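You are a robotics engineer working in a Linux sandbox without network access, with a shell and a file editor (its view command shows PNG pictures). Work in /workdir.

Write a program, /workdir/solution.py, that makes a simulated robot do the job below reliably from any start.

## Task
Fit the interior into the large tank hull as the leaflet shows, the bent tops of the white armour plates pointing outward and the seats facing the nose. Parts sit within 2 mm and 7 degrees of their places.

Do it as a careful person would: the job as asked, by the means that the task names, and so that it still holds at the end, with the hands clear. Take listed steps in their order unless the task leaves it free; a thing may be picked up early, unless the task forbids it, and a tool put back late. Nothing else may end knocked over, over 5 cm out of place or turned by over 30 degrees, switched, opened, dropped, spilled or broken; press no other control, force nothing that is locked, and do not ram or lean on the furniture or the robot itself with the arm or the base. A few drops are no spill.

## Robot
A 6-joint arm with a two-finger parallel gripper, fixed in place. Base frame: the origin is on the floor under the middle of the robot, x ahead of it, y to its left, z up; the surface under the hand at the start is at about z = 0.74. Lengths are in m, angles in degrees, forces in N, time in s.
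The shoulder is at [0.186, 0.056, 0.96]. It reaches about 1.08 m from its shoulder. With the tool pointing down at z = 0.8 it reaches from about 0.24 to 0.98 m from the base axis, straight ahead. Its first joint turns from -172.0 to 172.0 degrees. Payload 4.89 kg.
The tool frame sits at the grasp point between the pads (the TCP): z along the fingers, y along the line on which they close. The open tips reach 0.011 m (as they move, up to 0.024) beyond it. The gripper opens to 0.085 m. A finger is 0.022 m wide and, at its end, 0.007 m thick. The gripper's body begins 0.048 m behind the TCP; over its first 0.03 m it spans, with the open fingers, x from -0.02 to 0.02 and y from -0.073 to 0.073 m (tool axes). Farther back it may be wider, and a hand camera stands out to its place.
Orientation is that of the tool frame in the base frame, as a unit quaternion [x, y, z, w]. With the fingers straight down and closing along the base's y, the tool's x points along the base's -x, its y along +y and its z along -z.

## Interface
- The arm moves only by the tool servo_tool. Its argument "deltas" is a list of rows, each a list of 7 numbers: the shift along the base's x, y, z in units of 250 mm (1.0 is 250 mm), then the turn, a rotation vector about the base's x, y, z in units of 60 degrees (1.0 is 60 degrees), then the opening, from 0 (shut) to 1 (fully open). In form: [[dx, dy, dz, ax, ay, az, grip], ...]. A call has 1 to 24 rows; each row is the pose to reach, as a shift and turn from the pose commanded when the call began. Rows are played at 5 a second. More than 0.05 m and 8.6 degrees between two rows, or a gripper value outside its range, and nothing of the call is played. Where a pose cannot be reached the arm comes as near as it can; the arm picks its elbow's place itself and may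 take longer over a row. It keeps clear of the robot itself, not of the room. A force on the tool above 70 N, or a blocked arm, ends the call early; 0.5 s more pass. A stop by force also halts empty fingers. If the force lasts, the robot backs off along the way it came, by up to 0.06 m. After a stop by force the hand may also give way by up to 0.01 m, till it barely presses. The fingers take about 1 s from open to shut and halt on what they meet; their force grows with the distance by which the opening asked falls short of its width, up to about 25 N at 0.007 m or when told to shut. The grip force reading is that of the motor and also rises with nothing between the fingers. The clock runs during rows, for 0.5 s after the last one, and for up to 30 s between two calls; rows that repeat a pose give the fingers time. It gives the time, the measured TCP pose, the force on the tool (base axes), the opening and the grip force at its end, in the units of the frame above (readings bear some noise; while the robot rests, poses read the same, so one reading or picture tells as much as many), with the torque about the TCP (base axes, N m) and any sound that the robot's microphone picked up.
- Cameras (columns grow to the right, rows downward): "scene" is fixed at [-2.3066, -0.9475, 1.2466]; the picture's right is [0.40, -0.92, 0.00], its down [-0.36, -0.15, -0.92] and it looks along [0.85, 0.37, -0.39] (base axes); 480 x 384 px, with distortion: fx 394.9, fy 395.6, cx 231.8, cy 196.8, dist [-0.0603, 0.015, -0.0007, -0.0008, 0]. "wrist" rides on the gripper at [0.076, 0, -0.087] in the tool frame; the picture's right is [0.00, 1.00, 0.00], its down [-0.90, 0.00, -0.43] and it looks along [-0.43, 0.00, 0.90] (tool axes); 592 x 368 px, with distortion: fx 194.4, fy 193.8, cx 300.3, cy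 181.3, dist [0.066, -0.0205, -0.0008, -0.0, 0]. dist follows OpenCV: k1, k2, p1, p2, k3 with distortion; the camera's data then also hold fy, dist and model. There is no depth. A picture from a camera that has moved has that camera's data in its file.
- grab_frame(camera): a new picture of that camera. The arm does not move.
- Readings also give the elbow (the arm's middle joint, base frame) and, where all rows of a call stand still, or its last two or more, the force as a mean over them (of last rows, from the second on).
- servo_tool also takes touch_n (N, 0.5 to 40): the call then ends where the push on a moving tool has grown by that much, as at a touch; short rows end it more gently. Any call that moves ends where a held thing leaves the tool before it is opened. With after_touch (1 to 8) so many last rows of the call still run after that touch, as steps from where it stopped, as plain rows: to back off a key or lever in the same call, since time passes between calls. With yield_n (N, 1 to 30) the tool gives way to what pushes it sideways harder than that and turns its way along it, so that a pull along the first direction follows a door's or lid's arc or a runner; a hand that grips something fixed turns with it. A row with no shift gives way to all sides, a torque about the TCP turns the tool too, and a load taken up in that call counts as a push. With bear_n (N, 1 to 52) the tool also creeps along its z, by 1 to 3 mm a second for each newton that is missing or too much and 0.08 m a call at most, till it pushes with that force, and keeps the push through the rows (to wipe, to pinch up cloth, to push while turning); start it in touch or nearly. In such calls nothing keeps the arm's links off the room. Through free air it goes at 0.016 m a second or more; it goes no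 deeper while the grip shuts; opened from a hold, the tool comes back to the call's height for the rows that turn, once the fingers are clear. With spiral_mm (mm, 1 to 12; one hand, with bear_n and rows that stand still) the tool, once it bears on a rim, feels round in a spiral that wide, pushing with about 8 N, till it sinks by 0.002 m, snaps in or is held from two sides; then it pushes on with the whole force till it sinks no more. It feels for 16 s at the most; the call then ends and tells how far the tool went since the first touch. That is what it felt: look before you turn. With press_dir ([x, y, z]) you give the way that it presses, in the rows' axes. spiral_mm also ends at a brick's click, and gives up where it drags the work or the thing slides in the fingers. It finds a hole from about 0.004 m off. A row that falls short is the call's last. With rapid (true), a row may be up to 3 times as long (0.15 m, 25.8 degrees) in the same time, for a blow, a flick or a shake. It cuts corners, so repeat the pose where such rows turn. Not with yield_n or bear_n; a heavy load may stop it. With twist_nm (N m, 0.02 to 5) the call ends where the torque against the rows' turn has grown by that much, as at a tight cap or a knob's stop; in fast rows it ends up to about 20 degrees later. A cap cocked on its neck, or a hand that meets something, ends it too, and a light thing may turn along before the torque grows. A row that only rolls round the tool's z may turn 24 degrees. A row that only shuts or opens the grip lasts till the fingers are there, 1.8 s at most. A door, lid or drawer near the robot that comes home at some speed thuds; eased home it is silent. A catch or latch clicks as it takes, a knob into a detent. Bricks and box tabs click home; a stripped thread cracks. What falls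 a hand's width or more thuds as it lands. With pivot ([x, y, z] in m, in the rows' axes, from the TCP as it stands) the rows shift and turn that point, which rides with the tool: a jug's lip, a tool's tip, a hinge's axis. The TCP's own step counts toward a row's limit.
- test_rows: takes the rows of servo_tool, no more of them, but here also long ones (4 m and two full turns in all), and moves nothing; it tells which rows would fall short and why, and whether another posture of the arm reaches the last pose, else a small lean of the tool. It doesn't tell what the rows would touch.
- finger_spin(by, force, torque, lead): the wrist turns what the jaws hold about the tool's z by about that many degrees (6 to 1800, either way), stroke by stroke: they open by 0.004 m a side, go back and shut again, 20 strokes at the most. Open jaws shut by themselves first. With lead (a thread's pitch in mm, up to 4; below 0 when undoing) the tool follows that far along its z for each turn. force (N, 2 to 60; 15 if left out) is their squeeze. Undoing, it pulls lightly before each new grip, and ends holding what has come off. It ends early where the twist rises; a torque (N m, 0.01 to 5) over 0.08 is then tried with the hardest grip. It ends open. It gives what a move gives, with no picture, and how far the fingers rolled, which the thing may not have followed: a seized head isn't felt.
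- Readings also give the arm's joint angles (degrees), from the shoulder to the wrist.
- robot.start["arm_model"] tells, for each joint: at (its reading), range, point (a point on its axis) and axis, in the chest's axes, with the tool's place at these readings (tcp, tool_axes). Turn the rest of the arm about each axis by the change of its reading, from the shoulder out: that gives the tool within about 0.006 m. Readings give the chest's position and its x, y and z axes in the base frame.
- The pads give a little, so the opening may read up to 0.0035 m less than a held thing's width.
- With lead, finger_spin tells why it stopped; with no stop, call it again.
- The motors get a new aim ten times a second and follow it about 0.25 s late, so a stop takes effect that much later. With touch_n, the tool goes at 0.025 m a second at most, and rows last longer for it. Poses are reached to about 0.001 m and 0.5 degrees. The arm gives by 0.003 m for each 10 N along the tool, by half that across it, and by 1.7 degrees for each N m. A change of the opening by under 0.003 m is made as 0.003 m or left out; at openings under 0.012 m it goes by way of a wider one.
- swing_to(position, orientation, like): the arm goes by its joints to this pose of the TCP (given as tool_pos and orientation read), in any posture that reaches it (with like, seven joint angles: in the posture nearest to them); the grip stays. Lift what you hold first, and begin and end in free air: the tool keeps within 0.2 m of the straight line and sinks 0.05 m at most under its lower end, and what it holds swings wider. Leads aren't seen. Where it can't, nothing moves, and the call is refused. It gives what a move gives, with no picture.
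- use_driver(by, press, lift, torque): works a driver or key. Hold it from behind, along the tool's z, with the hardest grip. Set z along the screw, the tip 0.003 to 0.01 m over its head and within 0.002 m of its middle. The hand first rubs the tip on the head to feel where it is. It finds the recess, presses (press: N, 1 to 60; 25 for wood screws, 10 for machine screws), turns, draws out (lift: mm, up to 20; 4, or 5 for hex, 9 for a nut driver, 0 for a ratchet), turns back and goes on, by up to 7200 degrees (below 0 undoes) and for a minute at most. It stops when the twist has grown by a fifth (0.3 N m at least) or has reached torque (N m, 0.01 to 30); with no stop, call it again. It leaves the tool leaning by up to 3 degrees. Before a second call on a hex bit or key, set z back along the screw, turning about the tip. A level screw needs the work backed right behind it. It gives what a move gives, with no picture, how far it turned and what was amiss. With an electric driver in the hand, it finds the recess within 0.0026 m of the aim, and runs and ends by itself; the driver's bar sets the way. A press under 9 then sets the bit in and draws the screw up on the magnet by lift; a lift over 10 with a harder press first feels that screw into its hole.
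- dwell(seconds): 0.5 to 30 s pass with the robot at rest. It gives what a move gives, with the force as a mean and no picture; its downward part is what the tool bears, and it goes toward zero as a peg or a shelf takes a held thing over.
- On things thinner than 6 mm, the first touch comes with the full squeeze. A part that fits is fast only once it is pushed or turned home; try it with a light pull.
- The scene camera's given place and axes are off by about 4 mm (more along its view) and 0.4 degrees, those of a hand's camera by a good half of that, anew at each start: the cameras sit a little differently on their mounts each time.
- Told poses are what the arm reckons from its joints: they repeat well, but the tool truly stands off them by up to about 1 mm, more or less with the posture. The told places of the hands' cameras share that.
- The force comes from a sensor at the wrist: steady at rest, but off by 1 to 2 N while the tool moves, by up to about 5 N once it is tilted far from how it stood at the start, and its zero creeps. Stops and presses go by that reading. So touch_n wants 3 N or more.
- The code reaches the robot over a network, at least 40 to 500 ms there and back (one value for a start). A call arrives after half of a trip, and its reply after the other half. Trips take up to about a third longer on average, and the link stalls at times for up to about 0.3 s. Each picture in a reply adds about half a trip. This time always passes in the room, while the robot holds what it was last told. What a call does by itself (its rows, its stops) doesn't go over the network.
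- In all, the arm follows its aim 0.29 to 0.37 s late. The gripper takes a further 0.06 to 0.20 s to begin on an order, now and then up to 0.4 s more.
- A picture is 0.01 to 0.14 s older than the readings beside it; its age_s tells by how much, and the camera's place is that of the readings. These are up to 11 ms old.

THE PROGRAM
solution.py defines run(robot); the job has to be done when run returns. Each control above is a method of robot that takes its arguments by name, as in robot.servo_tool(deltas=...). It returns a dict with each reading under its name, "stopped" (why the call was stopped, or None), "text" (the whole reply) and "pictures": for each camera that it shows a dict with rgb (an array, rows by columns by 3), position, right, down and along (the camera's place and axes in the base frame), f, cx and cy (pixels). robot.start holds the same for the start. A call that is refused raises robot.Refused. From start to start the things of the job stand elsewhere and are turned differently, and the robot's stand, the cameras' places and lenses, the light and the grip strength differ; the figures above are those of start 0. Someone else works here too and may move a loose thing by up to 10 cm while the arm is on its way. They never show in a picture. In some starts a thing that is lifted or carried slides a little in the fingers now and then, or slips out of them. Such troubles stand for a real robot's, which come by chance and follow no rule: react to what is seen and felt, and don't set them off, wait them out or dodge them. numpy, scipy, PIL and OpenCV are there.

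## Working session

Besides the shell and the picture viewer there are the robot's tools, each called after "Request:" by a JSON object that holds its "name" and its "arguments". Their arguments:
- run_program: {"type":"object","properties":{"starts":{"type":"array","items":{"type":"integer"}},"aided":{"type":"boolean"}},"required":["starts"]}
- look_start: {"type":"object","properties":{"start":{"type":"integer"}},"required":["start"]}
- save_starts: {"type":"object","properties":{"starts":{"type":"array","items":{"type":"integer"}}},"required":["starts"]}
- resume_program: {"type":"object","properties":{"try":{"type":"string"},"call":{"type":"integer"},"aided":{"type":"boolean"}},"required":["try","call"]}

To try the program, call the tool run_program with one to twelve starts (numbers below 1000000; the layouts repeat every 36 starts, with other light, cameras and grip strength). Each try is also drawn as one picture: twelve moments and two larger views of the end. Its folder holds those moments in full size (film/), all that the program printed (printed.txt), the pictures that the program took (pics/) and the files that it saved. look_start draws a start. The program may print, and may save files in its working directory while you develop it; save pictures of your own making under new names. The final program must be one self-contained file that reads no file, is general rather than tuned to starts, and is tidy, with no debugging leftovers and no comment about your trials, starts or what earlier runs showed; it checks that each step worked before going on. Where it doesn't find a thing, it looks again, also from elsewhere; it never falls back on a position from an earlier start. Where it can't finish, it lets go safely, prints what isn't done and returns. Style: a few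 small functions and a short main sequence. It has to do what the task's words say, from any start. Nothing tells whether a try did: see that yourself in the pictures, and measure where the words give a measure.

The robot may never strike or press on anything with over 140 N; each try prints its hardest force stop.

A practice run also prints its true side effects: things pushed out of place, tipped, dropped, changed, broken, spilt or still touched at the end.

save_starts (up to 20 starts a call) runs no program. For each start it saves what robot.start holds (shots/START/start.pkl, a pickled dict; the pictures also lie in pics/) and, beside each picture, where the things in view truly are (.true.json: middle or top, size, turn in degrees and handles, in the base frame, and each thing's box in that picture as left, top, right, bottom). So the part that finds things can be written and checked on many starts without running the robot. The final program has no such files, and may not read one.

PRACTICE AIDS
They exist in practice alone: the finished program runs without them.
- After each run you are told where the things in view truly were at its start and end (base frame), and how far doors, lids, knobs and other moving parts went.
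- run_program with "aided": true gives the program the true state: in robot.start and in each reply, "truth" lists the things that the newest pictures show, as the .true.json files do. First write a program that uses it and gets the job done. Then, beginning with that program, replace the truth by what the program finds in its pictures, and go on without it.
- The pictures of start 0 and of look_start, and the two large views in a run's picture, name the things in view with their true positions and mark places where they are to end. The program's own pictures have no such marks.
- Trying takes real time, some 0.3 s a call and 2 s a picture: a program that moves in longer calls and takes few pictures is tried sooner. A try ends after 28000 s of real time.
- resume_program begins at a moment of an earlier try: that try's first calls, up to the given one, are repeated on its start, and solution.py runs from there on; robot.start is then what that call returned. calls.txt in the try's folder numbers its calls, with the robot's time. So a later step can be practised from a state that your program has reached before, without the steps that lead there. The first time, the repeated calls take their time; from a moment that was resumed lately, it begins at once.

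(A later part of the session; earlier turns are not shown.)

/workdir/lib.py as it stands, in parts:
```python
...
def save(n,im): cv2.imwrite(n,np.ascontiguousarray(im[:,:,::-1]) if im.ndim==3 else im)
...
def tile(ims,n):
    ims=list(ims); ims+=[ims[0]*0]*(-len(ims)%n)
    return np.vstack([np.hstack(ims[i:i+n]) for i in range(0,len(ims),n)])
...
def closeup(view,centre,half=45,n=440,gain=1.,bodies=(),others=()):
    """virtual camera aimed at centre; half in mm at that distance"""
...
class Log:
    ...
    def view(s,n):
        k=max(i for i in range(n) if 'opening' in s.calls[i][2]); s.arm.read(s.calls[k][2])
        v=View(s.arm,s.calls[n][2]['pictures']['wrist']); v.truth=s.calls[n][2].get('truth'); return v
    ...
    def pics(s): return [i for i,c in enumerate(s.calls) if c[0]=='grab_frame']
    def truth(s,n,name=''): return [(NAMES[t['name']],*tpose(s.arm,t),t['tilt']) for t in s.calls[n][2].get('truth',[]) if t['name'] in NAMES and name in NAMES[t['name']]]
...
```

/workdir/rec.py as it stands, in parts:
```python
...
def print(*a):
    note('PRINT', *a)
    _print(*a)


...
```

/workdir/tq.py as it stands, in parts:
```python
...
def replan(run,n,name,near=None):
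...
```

```bash
cd /workdir && cat src/a_geometry.py src/b_models.py src/c_arm.py
```

```text
"""Fits the interior into the tank hull in the order of the leaflet.

Lengths are in mm and angles in degrees. Places are given in the bench frame:
its origin is on the mat under the hull's middle, x points to the nose, z up.
"""
from collections import Counter, namedtuple
from contextlib import suppress
from functools import lru_cache
from itertools import product

import cv2
import numpy as np
from numpy.linalg import inv, norm
from scipy.spatial import ConvexHull
from scipy.spatial.transform import Rotation

X, Y, Z = np.eye(3)
DEBUG = {}  #D
note = lambda *a: None  #D


class Trouble(Exception):
    """A step did not work."""


# ---------------------------------------------------------------- geometry

def pose(shift=(0, 0, 0), turn=(0, 0, 0)):
    """Pose matrices from shifts and rotation vectors, one or many."""
    shift, turn = np.broadcast_arrays(np.asarray(shift, float), np.asarray(turn, float))
    out = np.zeros(shift.shape[:-1] + (4, 4))
    out[..., :3, :3] = Rotation.from_rotvec(np.radians(turn).reshape(-1, 3)).as_matrix().reshape(*turn.shape, 3)
    out[..., :3, 3], out[..., 3, 3] = shift, 1
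    return out


def apply(at, points):
    return points @ at[..., :3, :3].swapaxes(-1, -2) + at[..., None, :3, 3]


def rotvec(at):
    return np.degrees(Rotation.from_matrix(at[..., :3, :3]).as_rotvec())


def nudged(at, shift, turn=(0, 0, 0), about=(0, 0, 0)):
    """The pose, shifted and turned along the outer axes about one of its own points."""
    pivot = at[:3, :3] @ about + at[:3, 3]
    return pose(pivot + shift, turn) @ pose(-pivot) @ at


def unit(v):
    return v / np.maximum(norm(v, axis=-1, keepdims=True), 1e-9)


def angle(a, b):
    return np.degrees(np.arccos(np.clip((unit(a) * unit(b)).sum(-1), -1, 1)))


def sphere(count):
    height, turn = np.linspace(-1, 1, 2 * count + 1)[1::2], 2.39996 * np.arange(count)
    return np.array([np.sqrt(1 - height ** 2) * np.cos(turn), np.sqrt(1 - height ** 2) * np.sin(turn), height]).T


BEARINGS = sphere(200)


class Solid:
    """A convex piece of one paint."""

    def __init__(self, corners, paint):
        corners = np.asarray(corners, float)
        hull = ConvexHull(corners)
        self.paint, self.corners, self.volume = paint, corners[hull.vertices], hull.volume
        self.lo, self.hi = corners.min(0), corners.max(0)
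        planes, face = np.unique(hull.equations.round(5) + 0., axis=0, return_inverse=True)
        self.normals, self.offsets = planes[:, :3], -planes[:, 3]
        self.triangles = corners[hull.simplices], self.normals[face]
        self.edges = [(*corners[np.delete(hull.simplices[i], k)], *self.normals[face[[i, j]]])
                      for i, near in enumerate(hull.neighbors) for k, j in enumerate(near)
                      if i < j and face[i] != face[j]]

    def gap(self, points):
        return (points @ self.normals.T - self.offsets).max(-1)


def span(value):
    return (-value, value) if np.isscalar(value) else value


def box(x, y, z, paint, bevel=0):
    """A box from three ranges; a single number is a half width."""
    corners = np.array(list(product(span(x), span(y), span(z))), float)
    inward = np.sign(corners.mean(0) - corners) * bevel
    return Solid(np.vstack([corners + inward * (1 - axis) for axis in (X, Y, Z)]), paint)


def prism(axis, length, outline, paint):
    return Solid([np.insert(np.array(p, float), axis, end) for p in outline for end in span(length)], paint)


def drum(axis, length, middle, radius, paint, sides=24):
    turn = np.arange(sides) * 2 * np.pi / sides
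    return prism(axis, length, middle + radius * np.c_[np.cos(turn), np.sin(turn)], paint)


def mirrored(solids, axis=1):
    return solids + [Solid(s.corners * (1 - 2 * np.eye(3)[axis]), s.paint) for s in solids]


class Shape:
    """A rigid union of solids."""

    def __init__(self, solids):
        self.solids = solids
        self.corners = np.vstack([s.corners for s in solids])
        self.lo, self.hi = self.corners.min(0), self.corners.max(0)
        self.middle = (self.lo + self.hi) / 2
        self.radius = norm(self.corners - self.middle, axis=1).max()
        self.middles = np.array([s.lo + s.hi for s in solids]) / 2
        self.radii = norm([s.hi - s.lo for s in solids], axis=1) / 2
        self.grain = round(self.radius ** .5 * .8)
        self.centre = np.average([s.corners.mean(0) for s in solids], 0, [s.volume for s in solids])
        self.faces = ConvexHull(self.corners - self.centre).equations

    def gap(self, points):
        return np.min([s.gap(points) for s in self.solids], 0)

    @lru_cache(None)
    def outline(self, step):
        """Points on the edges: place, direction, the normals of both faces, paint."""
        rows, paints = [], []
        for solid in self.solids:
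            for a, b, left, right in solid.edges:
                count = max(1, round(norm(b - a) / step))
                rows += [(a + (b - a) * (k + .5) / count, unit(b - a), left, right) for k in range(count)]
                paints += [solid.paint] * count
        rows = np.array(rows)
        bare = np.all([self.gap(rows[:, 0] + .05 * unit(a * rows[:, 2] + b * rows[:, 3])) > 0
                       for a, b in ((1, 1), (1, -.3), (-.3, 1))], 0)
        return (*rows[bare].swapaxes(0, 1), np.array(paints)[bare])

    @lru_cache(None)
    def skin(self, step):
        """Points on the surface, about a step apart: place, normal times area, paint."""
        rows, paints = [], []
        for solid in self.solids:
            corners, normals = solid.triangles
            for normal in solid.normals:
                face = corners[normals @ normal > .99999]
                sides = (face - np.roll(face, 1, 1)).reshape(-1, 3)
                u = unit(np.cross(normal, np.eye(3)[np.abs(normal).argmin()])) if len(sides) else X
                axes = np.array([u, np.cross(normal, u)])
                flat = face.reshape(-1, 3) @ axes.T
                count = np.maximum(1, np.round(np.ptp(flat, axis=0) / step)).astype(int)
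                cell = np.ptp(flat, axis=0) / count
                grid = (flat.min(0) + (np.argwhere(np.ones(count)) + .5) * cell) @ axes + face[0, 0] @ normal * normal
                grid = grid[solid.gap(grid) < .01]
                rows += [(point, normal * cell.prod()) for point in grid]
                paints += [solid.paint] * len(grid)
        rows = np.array(rows)
        bare = self.gap(rows[:, 0] + .05 * unit(rows[:, 1])) > 0
        return rows[bare, 0], rows[bare, 1], np.array(paints)[bare]

    def edges_shown(self, step, eye):
        """Which points of the outline lie on a contour or a sharp crease that faces the eye."""
        points, _, left, right, _ = self.outline(step)
        facing = ((eye - points) * left).sum(1) > 0, ((eye - points) * right).sum(1) > 0
        return (facing[0] ^ facing[1]) | (facing[0] & ((left * right).sum(1) < .65))

    @lru_cache(None)
    def exposure(self, step):
        """Which points of the skin and of the outline can be seen from each of the BEARINGS."""
        def bare(points):
            return np.array([(1 - cast(eye, points - eye, [Body(self)])[0]) * 300 < .3 for eye in eyes])

        eyes = self.middle + 300 * BEARINGS
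        return bare(self.skin(step)[0]), bare(self.outline(step)[0]) & [self.edges_shown(step, eye) for eye in eyes]

    def lands(self, down):
        """The side onto which it falls if that direction points down."""
        return self.faces[(down @ self.faces[:, :3].T / -self.faces[:, 3]).argmax(-1), :3]

    @lru_cache(None)
    def rests(self, tilt=0):
        """The turns in which it lies still on a flat top, even if that is tilted so much."""
        sides = []
        for down in (-Z, X, -X, Y, -Y, Z):
            for _ in range(6):
                down = self.lands(down)
            tilted = down + np.tan(np.radians(tilt)) * unit(np.cross(BEARINGS, down))
            if all(angle(down, side) > 15 for side in sides) and angle(self.lands(tilted), down).max() < 1:
                sides.append(down)
        return np.array([pose(turn=unit(np.cross(down + 1e-6 * Y, -Z)) * angle(down, -Z)) for down in sides])


class Body:
    def __init__(self, shape, at=np.eye(4)):
        self.shape, self.at = shape, at

    @property
    def middle(self):
        return self.at[:3, :3] @ self.shape.middle + self.at[:3, 3]


def gap(points, bodies, reach=15, hollow=()):
    """Each point's distance from the nearest body, up to reach; solids of the hollow paints don't count."""
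    flat = points.reshape(-1, 3)
    out = np.full(len(flat), float(reach))
    lo, hi = flat.min(0) - reach, flat.max(0) + reach
    for body in bodies:
        corners = apply(body.at, body.shape.corners)
        low, high = corners.min(0), corners.max(0)
        if (low > hi).any() or (high < lo).any():
            continue
        near = np.flatnonzero(((flat > low - reach) & (flat < high + reach)).all(1))
        local = apply(inv(body.at), flat[near])
        for solid in (solid for solid in body.shape.solids if solid.paint not in hollow):
            k = np.flatnonzero(((local > solid.lo - reach) & (local < solid.hi + reach)).all(1))
            out[near[k]] = np.minimum(out[near[k]], solid.gap(local[k]))
    return out.reshape(points.shape[:-1])


def cast(origin, rays, bodies):
    """How far along each ray the first body lies, in ray lengths, and its paint there."""
    depth, paint = np.full(len(rays), np.inf), np.zeros(len(rays), int)
    heading = unit(rays)

    def towards(headings, offsets, radii):
        spare = (offsets ** 2).sum(1) - radii ** 2
        return offsets @ headings.T > np.where(spare > 0, np.sqrt(np.abs(spare)), -np.inf)[:, None]

    middles, radii = np.array([b.middle for b in bodies]), np.array([b.shape.radius for b in bodies])
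    for body, near in zip(bodies, map(np.flatnonzero, towards(heading, middles - origin, radii))):
        if not len(near):
            continue
        start, local = (origin - body.at[:3, 3]) @ body.at[:3, :3], rays[near] @ body.at[:3, :3]
        aimed = towards(heading[near] @ body.at[:3, :3], body.shape.middles - start, body.shape.radii)
        for number in np.flatnonzero(aimed.any(1)):
            solid, k = body.shape.solids[number], np.flatnonzero(aimed[number])
            slope = solid.normals @ local[k].T + 1e-12
            cross = (solid.offsets - solid.normals @ start)[:, None] / slope
            enter = np.where(slope < 0, cross, 0).max(0)
            hit = (enter > 0) & (enter < np.where(slope > 0, cross, np.inf).min(0)) & (enter < depth[near[k]])
            depth[near[k[hit]]], paint[near[k[hit]]] = enter[hit], solid.paint
    return depth, paint


# ---------------------------------------------------------------- what the things look like

(ANY, WHITE, RED, BROWN, OLIVE, DARK, METAL, BRASS, GREY,
 MAT, WOOD, TAPE, RACK, GREEN, TYRE, RIM, FLOOR, SIDE, HAND) = range(19)

# Lightness, warmth and greenness of each paint against the mean of mat and table, then their spreads.
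PAINTS = {WHITE: (20, 9, -2, 50, 3, 1.3), RED: (-69, 48, -32, 40, 6, 4), BROWN: (-48, 30, -9, 32, 5, 2.2),
          OLIVE: (-80, 17, 14, 32, 9, 4.5), DARK: (-74, 6, -5, 36, 4.5, 2.5), METAL: (-16, 4, -3, 55, 14, 5),
          GREY: (-48, 6, -2, 30, 4, 3), MAT: (-35, -26, -2, 45, 4, 1.8), WOOD: (10, 27, 2, 28, 3, 1.6),
          TAPE: (35, 15, 1, 25, 2.5, 1.3), RACK: (-25, 27, 1, 50, 5, 2.5), GREEN: (-76, 18, 16, 45, 4, 4),
          TYRE: (-80, 9, 1, 40, 5, 7), RIM: (-25, 6, -2, 35, 2.5, 2.5), FLOOR: (-30, 4, -4, 25, 2, 1.5),
          BRASS: (0, 42, 18, 45, 16, 7)}


def plate(half):
    return [box(half, 2, (0, 56), WHITE), box(half, (2, 10.8), (54.2, 56), WHITE),
            box(half, (9.2, 10.8), (45.4, 54.2), WHITE)]


SHAPES = {name: Shape(solids) for name, solids in {
    'gearbox': [box(15.2, 20.6, (0, 41), METAL), drum(1, 14.4, (0, 46), 6, DARK, 16)] + mirrored([
        drum(1, (20.6, 26.5), (0, 27), 8, METAL, 12), drum(1, (26.5, 30), (0, 27), 14.9, GREY),
        drum(1, (30, 42), (0, 27), 15.2, BROWN), drum(1, (42, 45.5), (0, 27), 14.9, GREY)]),
    'engine': [box(32, 12, (0, 9.5), DARK), box(39.5, 15.5, (9.5, 30), METAL),
               drum(2, (30, 52.7), (0, 0), 6, GREY, 16), drum(2, (52.7, 60), (0, 0), 3, GREY, 12)] + mirrored([
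        prism(0, 35, [(3, 30), (16, 30), (21, 44), (8.2, 46)], METAL),
        box(35.7, (8.3, 19.7), (44.5, 50.8), DARK, 1.2), box(32.6, (17, 22.9), (33.8, 42.2), BROWN)]),
    'air cleaner': [drum(2, (0, 10), (0, 0), 16, RED, 32), drum(2, (10, 11), (0, 0), 17, RED, 32),
                    drum(2, (11, 13.6), (0, 0), 2.4, METAL, 6)],
    'radiator': [box(38, 5, (0, 46.3), DARK), box(37.6, 4.5, (46.3, 53.7), DARK),
                 drum(2, (53.7, 55.3), (0, 0), 2.8, BRASS, 12)],
    'locker': [box(10.7, 28, (0, 20.5), OLIVE), box(8.6, 25, (20.5, 20.9), GREY)]
    + mirrored([box(10.9, (15.8, 19), (11.5, 20), METAL)]),
    'seat': [box(13, 13, (0, 12), DARK), box((-13, -11.8), 10.8, (12, 40), DARK),
             box((-8, 13), 12.1, (12, 18.2), BROWN, 1.1), box((-11.8, -6.2), 12.8, (17.5, 44), BROWN, 1.1)],
    'fan bulkhead': [box(2, 56, (0, 54), RED), drum(0, 4.4, (0, 31.7), 18.5, GREY)],
    'engine bulkhead': [box(2, 56, (0, 54), WHITE), box(2.1, 15, (14, 46), GREY), box(2.2, 7, (39, 41), DARK)]
    + mirrored([box(2.1, (22, 48), (20, 44), GREY), box(2.2, (30, 40), (37, 39), DARK)]),
    'long plate': plate(26), 'medium plate': plate(20), 'short plate': plate(15)}.items()}

FLOOR_Z = 28

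# Sockets in the hull, in the leaflet's order: part, x, y, turn, the foot's half sizes, the rim's height.
SOCKETS = [('gearbox', -143, 0, 0, 15, 20, 5), ('engine', -58, 0, 0, 32, 12, 5),
           *[('radiator', -58, y, 0, 38, 5, 7) for y in (44, -44)],
           *[('locker', x, 0, 0, 11, 28, 5) for x in (28, 70)],
           *[('seat', 122, y, 0, 13, 13, 5) for y in (21, -21)],
           ('engine bulkhead', -6, 0, 0, 2, 52, 8), ('fan bulkhead', -112, 0, 0, 2, 52, 8),
           *[(name + ' plate', x, y, turn, half, 2, 8) for y, turn in ((46, 0), (-46, 180))
             for name, x, half in (('long', 30, 26), ('medium', 83, 20), ('short', 126, 15))]]

# Wooden racks on the mat: part, x, y, the foot's half sizes.
RACKS = [('long plate', -190, -153, 26, 2), ('short plate', -112, -153, 15, 2), ('medium plate', -40, -153, 20, 2),
         ('long plate', 40, -153, 26, 2), ('medium plate', 115, -153, 20, 2), ('short plate', 185, -153, 15, 2),
         ('radiator', -335, 21, 38, 5), ('radiator', -335, 75, 38, 5),
         ('fan bulkhead', -245, 25, 2, 56), ('engine bulkhead', 245, 25, 2, 56)]


Station = namedtuple('Station', 'at depth cost')


def sockets():
    """The parts in the leaflet's order, each with the poses in which it may end."""
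    for name, x, y, turn, *_, depth in SOCKETS:
        one_way = name == 'seat' or 'plate' in name
        yield name, [Station(pose((x, y, FLOOR_Z), (turn + a) * Z), depth, 0) for a in (0, 180)[:2 - one_way]]
        if name == 'engine':
            yield 'air cleaner', [Station(pose((x, y, FLOOR_Z + 52.7), a * Z), 7.3, 0) for a in range(0, 360, 45)]


STEPS = list(sockets())


@lru_cache(None)
def racks_for(name):
    """The poses in which a part can stand in a rack."""
    stations, turns = [], (0, 90, -90, 180) if 'bulkhead' in name else (0,)
    for (_, x, y, *slot), turn, yaw in product(RACKS, turns, (0, 90, 180, 270)):
        at = pose(turn=yaw * Z) @ pose(turn=turn * X)
        corners = apply(at, SHAPES[name].solids[0].corners)
        spare = slot - np.ptp(corners, axis=0)[:2] / 2
        if abs(spare.min()) < .3:
            foot = np.r_[corners.mean(0)[:2], corners[:, 2].min()]
            stations.append(Station(pose((x, y, 0) - foot) @ at, 10, .5 * (spare.max() < 2)))
    return stations


def block(x, y, half_x, half_y, wall, z, paint):
    return box((x - half_x - wall, x + half_x + wall), (y - half_y - wall, y + half_y + wall), z, paint)


RIMS = [block(x, y, a, b, 2.6, (FLOOR_Z, FLOOR_Z + h + 1), RIM) for _, x, y, _, a, b, h in SOCKETS]
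HULL = Shape([*RIMS, box((-163, 146), 59, (25, FLOOR_Z), FLOOR),
              prism(1, 59, [(-163, 29), (-163, 25), (-185, 53), (-180, 53)], GREEN),
              prism(1, 59, [(146, 29), (146, 25), (158, 25), (190, 53), (182, 53)], GREEN)] + mirrored([
    prism(1, (58.8, 62), [(-163, 25), (158, 25), (190, 53), (176, 66), (-178, 66), (-185, 53)], GREEN),
    drum(1, (67, 89), (-167, 49), 19, METAL, 16), drum(1, (67, 87), (168, 51), 15, GREEN, 16),
    *[drum(1, (67, 89), (x, 26), 26, TYRE, 16) for x in (-116, -62, -8, 56, 112)]]))
STANDS = Shape([block(x, y, a, b, 5.6, (0, 10), RACK) for _, x, y, a, b in RACKS]
               + mirrored([box(150, (89.5, 99.5), (0, 10), RACK)]))
TABLE = Shape([box((-700, 468), (-245, 600), (-40, -8), WOOD), box((468, 900), (-245, 600), (-40, -8), SIDE),
               box(400, (-195, 105), (-8, -.5), RACK), box(399.5, (-194.5, 104.5), (-.5, 0), MAT),
               box((-385, -215), (-194, -179), (0, .1), TAPE), box((580, 900), (-100, 200), (-8, 45), ANY),
               box((-800, -688), (-900, 600), (-40, 700), ANY), box((-700, 900), (520, 600), (-40, 700), ANY)])
FIXTURES = [Body(shape) for shape in (HULL, STANDS, TABLE)]
SHEET = Shape([prism(0, 211, [(0, 0), (8, 0), (152, 264), (160, 264)], WHITE)])
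LEAFLET = Shape([prism(0, 217, [(-6, 0), (-6, 8), (150, 272), (205, 272), (205, 0)], ANY)])

# The hand, in the tool frame.
DOWN = pose(turn=180 * X)
MOUNT = pose((75.65, 0, -86.15)) @ pose(turn=-25.48 * Y) @ pose(turn=90 * Z)


def tip(opening):
    """How far the finger tips stand beyond the tool's point."""
    return np.sqrt(57.5 ** 2 - (opening / 2 - 5.6) ** 2) - 33


@lru_cache(None)
def hand_shape(opening):
    y, z = opening / 2, tip(opening)
    return Shape(mirrored([
        box(11, (y, y + 7.5), (z - 38, z), HAND),
        prism(0, 8, [(y + 7, z - 3), (y + 11, z - 12), (y + 14, z - 38), (y + 7, z - 38)], HAND),
        prism(0, 14, [(y + 1, z - 37), (y + 9, z - 33), (y + 31, z - 47), (y + 31, z - 56), (y + 1, z - 50)], HAND),
        prism(0, 19.5, [(y + 1, z - 42), (y + 10, z - 39), (y + 31, z - 52), (67, -70), (67, -95), (6, -80)], HAND)]) + [
        Solid([(x * a, y * b, h) for x, y, h in ((31, 14, -59.5), (38, 38, -76), (38, 38, -290))
               for a in (-1, 1) for b in (-1, 1)], HAND),
        drum(2, (-115, -72), (0, 0), 55.5, HAND, 12), box((38, 98), 20, (-122, -76), HAND)])


# ---------------------------------------------------------------- the arm and its camera

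SHOULDER, UPPER_ARM, FOREARM, SIDESTEP, WRIST_LINK, TOOL_LENGTH = np.array([60, 0, 960]), 425, 392, 134, 100, 242
MAST_HEAD = np.array([-250, -190, 1570])


def posture(tool, slack=0):
    """For tool poses in the base frame: the wrist's three joints, the roll angle, and whether the arm gets there."""
    along = tool[..., :3, 2]
    centre = tool[..., :3, 3] - TOOL_LENGTH * along - SHOULDER
    distance = np.maximum(norm(centre[..., :2], axis=-1), SIDESTEP)
    swing = np.arctan2(centre[..., 1], centre[..., 0]) - np.arcsin(SIDESTEP / distance)
    out = np.stack([np.cos(swing), np.sin(swing), 0 * swing], -1)
    side = np.cross(Z, out)
    link, bend = unit(np.cross(side, along)), angle(side, along)
    wrist = centre + WRIST_LINK * link
    forward, height = (wrist * out).sum(-1), wrist[..., 2]
    stretch = np.hypot(forward, height)
    cosine = (UPPER_ARM ** 2 + stretch ** 2 - FOREARM ** 2) / (2 * UPPER_ARM * stretch)
    rise = (np.arctan2(height, forward) + np.arccos(np.clip(cosine, -1, 1)))[..., None]
    elbow = SHOULDER + UPPER_ARM * (np.cos(rise) * out + np.sin(rise) * Z)
    roll = np.degrees(np.arctan2((link * tool[..., :3, 1]).sum(-1), (link * tool[..., :3, 0]).sum(-1)))
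    clear_of_stand, clear_of_mast = np.maximum(forward - 305, height + 58), norm(elbow - MAST_HEAD, axis=-1) - 354
    spare = np.min([UPPER_ARM + FOREARM - 11 - stretch, stretch - 235, forward - 120, bend - 27, 142 - bend,
                    165 - np.abs(roll), clear_of_stand, clear_of_mast], 0)
    return np.stack([centre, wrist, wrist - SIDESTEP * side], -2) + SHOULDER, roll, spare + slack > 0


def between(start, end, share):
    """Tool poses in the base frame on a straight line, rolling the way that the last joint allows."""
    rolls = posture(np.array([start, end]))[1]
    lean = unit(np.cross(start[:3, 2], end[:3, 2])) * angle(start[:3, 2], end[:3, 2])
    path = pose(start[:3, 3] + np.outer(share, end[:3, 3] - start[:3, 3]), np.outer(share, lean))
    path[:, :3, :3] = path[:, :3, :3] @ start[:3, :3]
    return path @ pose(turn=np.outer(posture(path)[1] - rolls[0] - share * (rolls[1] - rolls[0]), Z))


class Arm:
    def __init__(self, robot):
        self.robot, self.bench, self.eye_error, self.grip = robot, np.eye(4), np.eye(4), 85
        self.cast_of_light = np.zeros(3)
        self.read(robot.start)

    def read(self, reply):
        self.told = pose(1000 * np.array(reply['tool_pos']), Rotation.from_quat(reply['orientation']).as_rotvec(True))
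        self.opening, self.force = 1000 * reply['opening'], np.array(reply['force'])
        return not reply['stopped']

    @property
    def at(self):
        return inv(self.bench) @ self.told

    def reaches(self, tool):
        return posture(self.bench @ tool)[2]

    def play(self, path, **options):
        """Sends base-frame poses as rows; false if the arm was stopped or fell short."""
        for first in range(0, len(path), 22):
            rows = path[first:first + 22]
            deltas = np.c_[(rows[:, :3, 3] - self.told[:3, 3]) / 250, rotvec(rows @ inv(self.told)) / 60,
                           np.full(len(rows), np.clip(self.grip / 85, 0, 1))]
            try:
                went = self.read(self.robot.servo_tool(deltas=deltas.tolist(), **options))
            except self.robot.Refused:
                return False
            if not went or norm((self.told - rows[-1])[:3, 3]) > 8 or norm(rotvec(self.told @ inv(rows[-1]))) > 3:
                return False
        return True

    def move(self, *goals, step=45, turn_step=8., **options):
        """Goes through the goals in straight lines, slowing down at each."""
        path, start = [], self.told
        for goal in goals:
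            end = self.bench @ goal
            fine = between(start, end, np.linspace(0, 1, 21))
            size = 20 * max(norm(np.diff(fine[:, :3, 3], axis=0), axis=1).max() / step,
                            norm(rotvec(fine[1:] @ inv(fine[:-1])), axis=1).max() / turn_step)
            strides = np.r_[.5, np.ones(int(np.ceil(max(size - .9, 0)))), .4]
            path, start = path + list(between(start, end, strides.cumsum() / strides.sum())), end
        return self.play(np.array(path), **options)

    def set_grip(self, opening):
        self.grip = opening
        self.play(self.told[None])

    def picture(self):
        view = View(self, self.robot.grab_frame(camera='wrist')['pictures']['wrist'])
        self.told = view.told @ inv(MOUNT)
        return view


@lru_cache(None)
def straightening(f, fy, cx, cy, dist, size):
    lens = np.array([[f, 0, cx], [0, fy, cy], [0, 0, 1]])
    fine = np.array([[2 * f, 0, 2 * cx + .5], [0, 2 * f, 2 * cy + .5], [0, 0, 1]])
    return cv2.initUndistortRectifyMap(lens, np.array(dist), None, fine, (2 * size[1], 2 * size[0]), cv2.CV_32FC1)


class View:
    """A wrist picture, freed of distortion and enlarged twice for finding edges."""

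    def __init__(self, arm, picture):
        self.arm, self.opening = arm, arm.opening
        self.f, self.centre = picture['f'], np.array([picture['cx'], picture['cy']])
        self.size = np.array(picture['rgb'].shape[1::-1])
        maps = straightening(self.f, picture['fy'], *self.centre, tuple(picture['dist']), picture['rgb'].shape)
        self.fine = cv2.remap(picture['rgb'], *maps, cv2.INTER_CUBIC, borderMode=cv2.BORDER_REPLICATE)
        axes = np.array([picture[name] for name in ('right', 'down', 'along')]).T
        self.told = pose(1000 * np.array(picture['position']), Rotation.from_matrix(axes).as_rotvec(True))

    @property
    def at(self):
        return inv(self.arm.bench) @ self.told @ self.arm.eye_error

    @property
    def hand(self):
        return Body(hand_shape(round(self.opening)), inv(self.arm.bench) @ self.told @ inv(MOUNT))

    def flatten(self, local):
        return local[..., :2] / np.maximum(local[..., 2:], 1) * self.f + self.centre

    def pixels(self, points):
        return self.flatten(apply(inv(self.at), points))

    def inside(self, pixels, border=3):
        return ((pixels > border) & (pixels < self.size - 1 - border)).all(-1)

    def behind_hand(self, pixels):
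        rays = np.dstack([(pixels - self.centre) / self.f, np.ones(pixels.shape[:2])]) @ self.at[:3, :3].T
        return np.isfinite(cast(self.at[:3, 3], rays.reshape(-1, 3), [self.hand])[0]).reshape(pixels.shape[:2])

    def sees(self, points, bodies):
        eye = self.at[:3, 3]
        reach = cast(eye, points - eye, [*bodies, self.hand])[0]
        return self.inside(self.pixels(points)) & ((1 - reach) * norm(points - eye, axis=1) < .5)

    def colours(self, pixels):
        spots = (2 * pixels + .5).astype(np.float32)
        return cv2.remap(self.fine, spots[..., 0], spots[..., 1], cv2.INTER_LINEAR).astype(np.float32)
```

```bash
cd /workdir && cat lib.py tq.py; ls runs/027_start298 runs/027_start298/film | head -40
```

```text
import os; os.environ["OMP_NUM_THREADS"]=os.environ["OPENBLAS_NUM_THREADS"]="1"
import glob,pickle,json,time,sys,os
for _f in sorted(glob.glob('/workdir/src/[a-y]_*.py')): exec(compile(open(_f).read(),_f,'exec'))
np.set_printoptions(precision=2,suppress=True,linewidth=170)
def save(n,im): cv2.imwrite(n,np.ascontiguousarray(im[:,:,::-1]) if im.ndim==3 else im)
class Fake:
    def __init__(s,start): s.start=start
def overlay(view,bodies,others=(),half=50,zoom=4,centre=None,gain=1.0,col=(0,255,0)):
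    c=view.pixels((bodies[0].middle if centre is None else np.array(centre,float))[None])[0]
    n=int(2*half*zoom); g=(np.arange(n)+.5)/zoom-half
    px=np.stack(np.meshgrid(g+c[0],g+c[1]),-1); sp=(2*px+.5).astype(np.float32)
    im=cv2.remap(view.fine,sp[...,0],sp[...,1],cv2.INTER_CUBIC); im=(255*(im/255.)**(1/gain)).astype(np.uint8)
    for b in bodies:
        P,D,A,B,_=b.shape.outline(1.5); eye=apply(inv(b.at),view.at[None,:3,3])[0]
        fa=((eye-P)*A).sum(1)>0; fb=((eye-P)*B).sum(1)>0
        k=(fa^fb)|((fa|fb)&((A*B).sum(1)<.65)); Pw=apply(b.at,P[k]); Pw=Pw[view.sees(Pw,[*bodies,*others])]
        for q in (view.pixels(Pw)-c+half)*zoom-.5:
            if abs(q).max()<1e4: cv2.circle(im,tuple(np.round(q*16).astype(int).tolist()),10,col,-1,cv2.LINE_AA,4)
    return im
def tile(ims,n):
    ims=list(ims); ims+=[ims[0]*0]*(-len(ims)%n)
    return np.vstack([np.hstack(ims[i:i+n]) for i in range(0,len(ims),n)])
def load(run):
    log,extra=pickle.load(open('runs/%s/log.pkl'%run,'rb'))
    arm=Arm(Fake(log[0][2])); views=[]
    for n,(name,kw,r,t) in enumerate(log[1:]):
        if name=='grab_frame':
            v=View(arm,r['pictures']['wrist']); v.reading=arm.told; v.truth=r.get('truth'); v.call=n+1; views.append(v)
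        elif 'tool_pos' in r: arm.read(r)
    arm.bench=extra.get('bench',np.eye(4)); arm.eye_error=extra.get('eye',np.eye(4))
    return arm,views,log,extra
def load6():
    L=pickle.load(open('runs/006_start0/log.pkl','rb'))
    st=pickle.load(open('shots/0/start.pkl','rb')); arm=Arm(Fake(st)); views=[View(arm,l['pictures']['wrist']) for l in L]
    arm.bench,arm.eye_error=pickle.load(open('cal6.pkl','rb'))
    return arm,views
def true_bench(run,T):
    t=[t for t in T if t['name']=='engine bulkhead'][0]; b=pose((0,0,748),-135*Z)
    p=np.array(t['centre'])*1000-b[:3,:3]@(245,25,0); uv=np.round(p@b[:3,:3]/10)*10; b[:2,3]=(b[:3,:3]@uv)[:2]; return b

def tpose(arm,t):
    c=apply(inv(arm.bench),np.array([t['centre']])*1000)[0]; return c,(t['yaw']+135+180)%360-180
def closest(views,c,k=6,maxrow=215):
    o=[]
    for i,v in enumerate(views):
        l=apply(inv(v.at),np.array([c],float))[0]; p=v.flatten(l)
        if l[2]>30 and 25<p[0]<567 and 15<p[1]<maxrow: o.append((l[2],i))
    return [i for _,i in sorted(o)[:k]]
def closeup(view,centre,half=45,n=440,gain=1.,bodies=(),others=()):
    """virtual camera aimed at centre; half in mm at that distance"""
    eye=view.at[:3,3]; c=np.array(centre,float); d=unit(c-eye); ex=np.cross(d,Z)
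    ex=unit(ex if norm(ex)>.15 else view.at[:3,0]-d*(d@view.at[:3,0])); ey=np.cross(d,ex)
    g=((np.arange(n)+.5)/n*2-1)*half; P=c+g[None,:,None]*ex+g[:,None,None]*ey
    sp=(2*view.pixels(P)+.5).astype(np.float32); im=cv2.remap(view.fine,sp[...,0],sp[...,1],cv2.INTER_CUBIC); im=(255*(im/255.)**(1/gain)).astype(np.uint8)
    for b in bodies:
        P,D,A,B,_=b.shape.outline(1.5); e=apply(inv(b.at),eye[None])[0]
        fa=((e-P)*A).sum(1)>0; fb=((e-P)*B).sum(1)>0
        k=(fa^fb)|((fa|fb)&((A*B).sum(1)<.65)); Pw=apply(b.at,P[k]); Pw=Pw[view.sees(Pw,[*bodies,*others])]-eye
        q=(np.c_[Pw@ex,Pw@ey]/(Pw@d)[:,None]*norm(c-eye)/half+1)/2*n-.5
        for a in q:
            if abs(a).max()<1e4: cv2.circle(im,tuple(np.round(a*16).astype(int).tolist()),12,(0,255,0),-1,cv2.LINE_AA,4)
    return im
NAMES={'model gearbox':'gearbox','model engine':'engine','round air cleaner':'air cleaner','fan bulkhead':'fan bulkhead','engine bulkhead':'engine bulkhead','model radiator':'radiator','floor locker':'locker','crew seat':'seat','long inner armour plate':'long plate','medium inner armour plate':'medium plate','short inner armour plate':'short plate'}
def truths(arm,views):
    out=[]
    for v in views[::-1]:
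        for t in v.truth or []:
            if t['name'] in NAMES:
                c,y=tpose(arm,t); n=NAMES[t['name']]
                if not any(o[0]==n and norm(o[1]-c)<4 for o in out): out.append((n,c,y,t['tilt']))
    return out

def rawlog(run):
    f=open('runs/%s/log.pk'%run,'rb')
    while True:
        try: yield pickle.load(f)
        except EOFError: return
class Log:
    def __init__(s,run):
        L=list(rawlog(run)); s.calls=[l for l in L if l[0]!='note']; s.arm=Arm(Fake(L[0][2])); s.notes=[]; s.states={}; n=-1
        for l in L:
            if l[0]=='note':
                s.notes.append((n,l[1],l[2])); s.states[n]=l[4] if len(l)>4 else None
                if l[3]: s.arm.bench,s.arm.eye_error,s.arm.cast_of_light=l[3]
            else: n+=1
    def view(s,n):
        k=max(i for i in range(n) if 'opening' in s.calls[i][2]); s.arm.read(s.calls[k][2])
        v=View(s.arm,s.calls[n][2]['pictures']['wrist']); v.truth=s.calls[n][2].get('truth'); return v
    def rgb(s,n): return s.calls[n][2]['pictures']['wrist']['rgb']
    def pics(s): return [i for i,c in enumerate(s.calls) if c[0]=='grab_frame']
    def truth(s,n,name=''): return [(NAMES[t['name']],*tpose(s.arm,t),t['tilt']) for t in s.calls[n][2].get('truth',[]) if t['name'] in NAMES and name in NAMES[t['name']]]
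def scene_at(L,n):
    k=max(i for i in L.states if i<=n and L.states[i]); lf,fitted,loose=L.states[k]; sc=Scene()
    def S(nm,at):
        b=Body(SHAPES[nm],at); b.name=nm; b.views=[]; b.edges=b.trust=.9; b.rumoured=b.slotted=False; return b
    sc.fixtures+=[Body(LEAFLET,a) for a in lf]; sc.fitted={k:S(*v) for k,v in fitted.items()}; sc.loose=[S(*v) for v in loose]
    L.arm.read([c for c in L.calls[:n+1] if 'opening' in c[2]][-1][2]); return sc
def showchain():
    return ' '.join('[%d,%d d%d t%.0f w%.0f L%.0f h%.0f c%.1f]'%(*st.at[:2,3],st.depth,angle(st.at[:3,2],Z),g.width,angle((st.at@g.at)[:3,2],-Z),np.degrees(np.arctan2((st.at@g.at)[1,0],(st.at@g.at)[0,0])),c) for st,g,c in DEBUG['chain'][0])+' n%d'%DEBUG['chain'][1]
from lib import *
def replan(run,n,name,near=None):
    L=Log(run); sc=scene_at(L,n); c=[b for b in sc.loose if b.name==name]
    ref=[x[2][-1][1] for x in L.notes if x[0]<=n and x[1] in('check','again') and x[2]][-1]
    p=min(c,key=lambda b:norm(b.at-ref)); p.at=ref
    goals=[g for k,(nm,g) in enumerate(STEPS) if nm==name and k not in sc.fitted][0]; t=time.time()
    try:
        s=plan(L.arm,p,goals,sc.fixed(),[b for b in sc.loose if b is not p]); print(run,n,'%.0fs'%(time.time()-t),showchain(),s.exit,s.blocker and s.blocker.name,flush=True)
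    except Trouble as e: print(run,n,'%.0fs'%(time.time()-t),e,way_out(p,sc.fixed()),flush=True)
    return L,sc,p
if __name__=='__main__':
    for n in (488,492,496): replan('023_start118',n,'medium plate')
    for n in (582,586): replan('023_start106',n,'short plate')
    for n in (660,): replan('023_start108',n,'medium plate')
    replan('023_start114',432,'medium plate')
    import resource; print(len(grips_of('medium plate')),resource.getrusage(0).ru_maxrss/1e3)
runs/027_start298:
calls.txt
film
film.png
log.pk
notes.txt
pics
printed.txt
solution.py

runs/027_start298/film:
00_0s.png
01_41s.png
02_82s.png
03_180s.png
04_260s.png
05_359s.png
06_499s.png
07_686s.png
08_898s.png
09_1114s.png
10_1327s.png
11_1542s.png
```

```bash
cd /workdir && cat > t1.py <<'E'
from tq import *
L,sc,p=replan('027_start298',566,'medium plate')
print(p.at, p.middle); print(L.truth(565,'plate'))
for b in sc.loose: print(b.name,b.middle)
ims=[]
for n in (550,560,565,569):
    if L.calls[n][0]!='grab_frame': n=max(i for i in L.pics() if i<=n)
    v=L.view(n); ims.append(closeup(v,p.middle,70,440,1.3,[p]))
save('v/a.png',tile(ims,2))
E
python3 t1.py
```

```text
027_start298 566 32s no way was found to take the medium plate [-15.56 -15.56  13.  ]
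[[   0.73   -0.13   -0.67 -157.38]
 [   0.68    0.17    0.71 -129.77]
 [   0.02   -0.98    0.21    0.63]
 [   0.      0.      0.      1.  ]] [-176.72 -109.12    2.29]
[('long plate', array([ 29.85, -50.53,  56.44]), -180.0, 1), ('medium plate', array([-176.61, -109.95,    3.44]), 43.0, 78), ('short plate', array([-216.9 , -204.01,    5.44]), -14.0, 102), ('long plate', array([29.84, 52.71, 56.44]), 0.0, 5), ('medium plate', array([82.16, 52.72, 56.44]), 0.0, 5), ('short plate', array([126.  ,  52.73,  56.44]), 0.0, 5)]
short plate [-217.13 -203.28    4.39]
medium plate [-176.72 -109.12    2.29]
```

View /workdir/v/a.png

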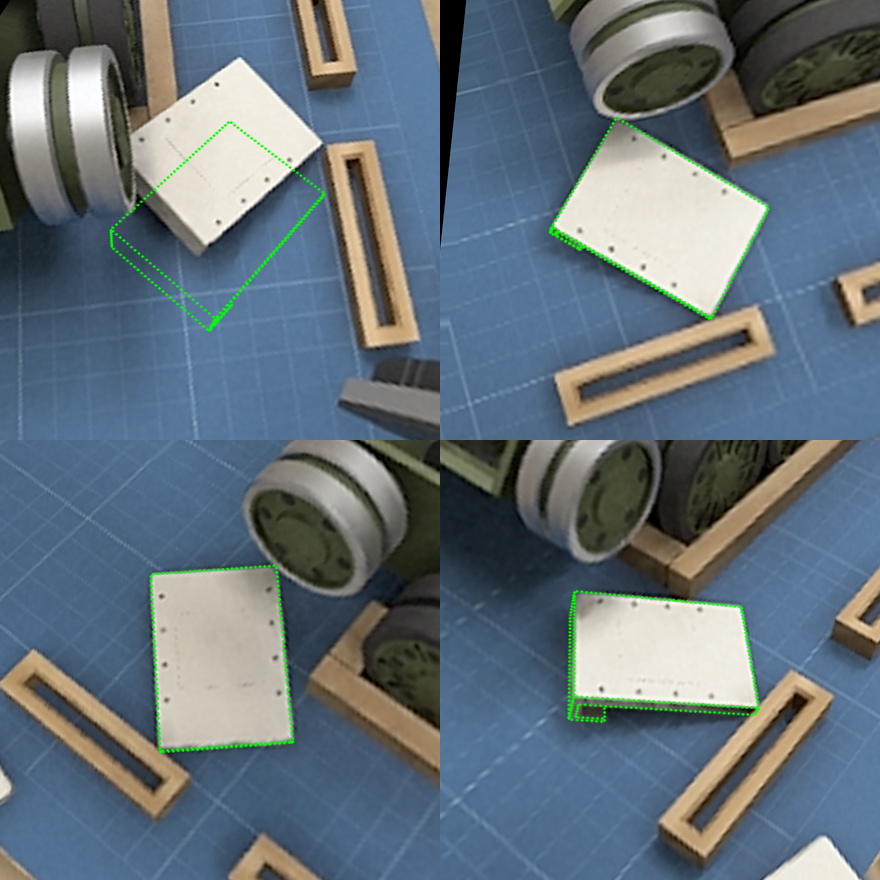

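```bash
cd /workdir && grep -E "found" runs/027_start298/notes.txt | cut -c1-900; for d in runs/027_*; do echo "== $d $(tail -1 $d/notes.txt)"; grep -E "PRINT|STOPPED" $d/notes.txt | cut -c1-130 | head -8; done
```

```text
40 87s found <long plate [-190.2 -159.2   27.2] t5 p0.67 e0.90S> <long plate [  40.1 -146.8   27.3] t5 p0.60 e0.94S> <radiator [-335.2   21.    27.7] t0 p0.71 e0.83S> <radiator [-335.    74.9   27.8] t0 p0.75 e0.79S> <fan bulkhead [-245.1   25.1   26.9] t0 p0.79 e0.87S> <engine bulkhead [244.9  25.   27.3] t0 p0.54 e0.87S> <locker [ 294.1 -119.1   10.3] t0 p0.90 e0.93> <medium plate [-155.5 -110.4    6. ] t79 p0.79 e0.86> <engine [-385.4 -168.2   29.6] t0 p0.70 e0.89> <air cleaner [ 325.9 -208.4    2.9] t18 p0.85 e0.95> <medium plate [  57.4 -117.2   10.1] t63 p0.66 e0.86> <locker [426.2 -67.9   2.9] t0 p0.88 e0.86> <short plate [ 197.1 -183.     5.9] t89 p0.71 e0.90> <gearbox [-287.5 -210.4   23. ] t25 p0.65 e0.75> <seat [313.5 136.    5.3] t90 p0.73 e0.84> <seat [298.1 -35.9  22.6] t0 p0.66 e0.78> <short plate [-217.2 -202.4    4.4] t102 p0.64 e0.86>
562 1292s PRINT no way was found to take the medium plate
566 1330s PRINT no way was found to take the medium plate
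570 1366s PRINT no way was found to take the medium plate
574 1402s PRINT no way was found to take the medium plate
578 1437s PRINT no way was found to take the medium plate
582 1473s PRINT no way was found to take the medium plate
586 1509s PRINT no way was found to take the medium plate
== runs/027_start288 612 1353s cpu 254.55
529 1160s PRINT the medium plate did not go into its place
611 1353s PRINT All parts are fitted.
== runs/027_start294 558 1388s cpu 209.44
557 1388s PRINT All parts are fitted.
== runs/027_start298 588 1542s cpu 484.03
521 1190s PRINT the long plate did not go into its place
556 1282s STOPPED stopped in row 5: the held thing left the tool; the commanded pose is now the measured one []
558 1286s PRINT the arm was stopped on its way
562 1292s PRINT no way was found to take the medium plate
566 1330s PRINT no way was found to take the medium plate
570 1366s PRINT no way was found to take the medium plate
574 1402s PRINT no way was found to take the medium plate
578 1437s PRINT no way was found to take the medium plate
== runs/027_start301 640 1303s cpu 226.10
309 612s PRINT the engine bulkhead did not go into its place
639 1303s PRINT All parts are fitted.
== runs/027_start303 711 1613s cpu 385.78
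105 309s STOPPED stopped in row 4: the held thing left the tool; the commanded pose is now the measured one []
107 312s PRINT the arm was stopped on its way
568 1258s STOPPED stopped in row 12: the held thing left the tool; the commanded pose is now the measured one []
570 1261s PRINT the arm was stopped on its way
710 1613s PRINT All parts are fitted.
== runs/027_start305 626 1394s cpu 252.71
625 1394s PRINT All parts are fitted.
== runs/027_start309 593 1410s cpu 251.08
592 1410s PRINT All parts are fitted.
== runs/027_start312 615 1464s cpu 255.91
614 1464s PRINT All parts are fitted.
== runs/027_start313 585 1510s cpu 433.44
233 646s PRINT the seat is not where it was
422 1103s STOPPED stopped in row 22: the held thing left the tool; the commanded pose is now the measured one []
424 1106s PRINT the arm was stopped on its way
584 1510s PRINT All parts are fitted.
== runs/027_start314 580 1366s cpu 317.70
579 1366s PRINT All parts are fitted.
== runs/027_start316 541 1238s cpu 249.64
540 1238s PRINT All parts are fitted.
== runs/027_start319 513 1108s cpu 205.02
512 1108s PRINT All parts are fitted.
```

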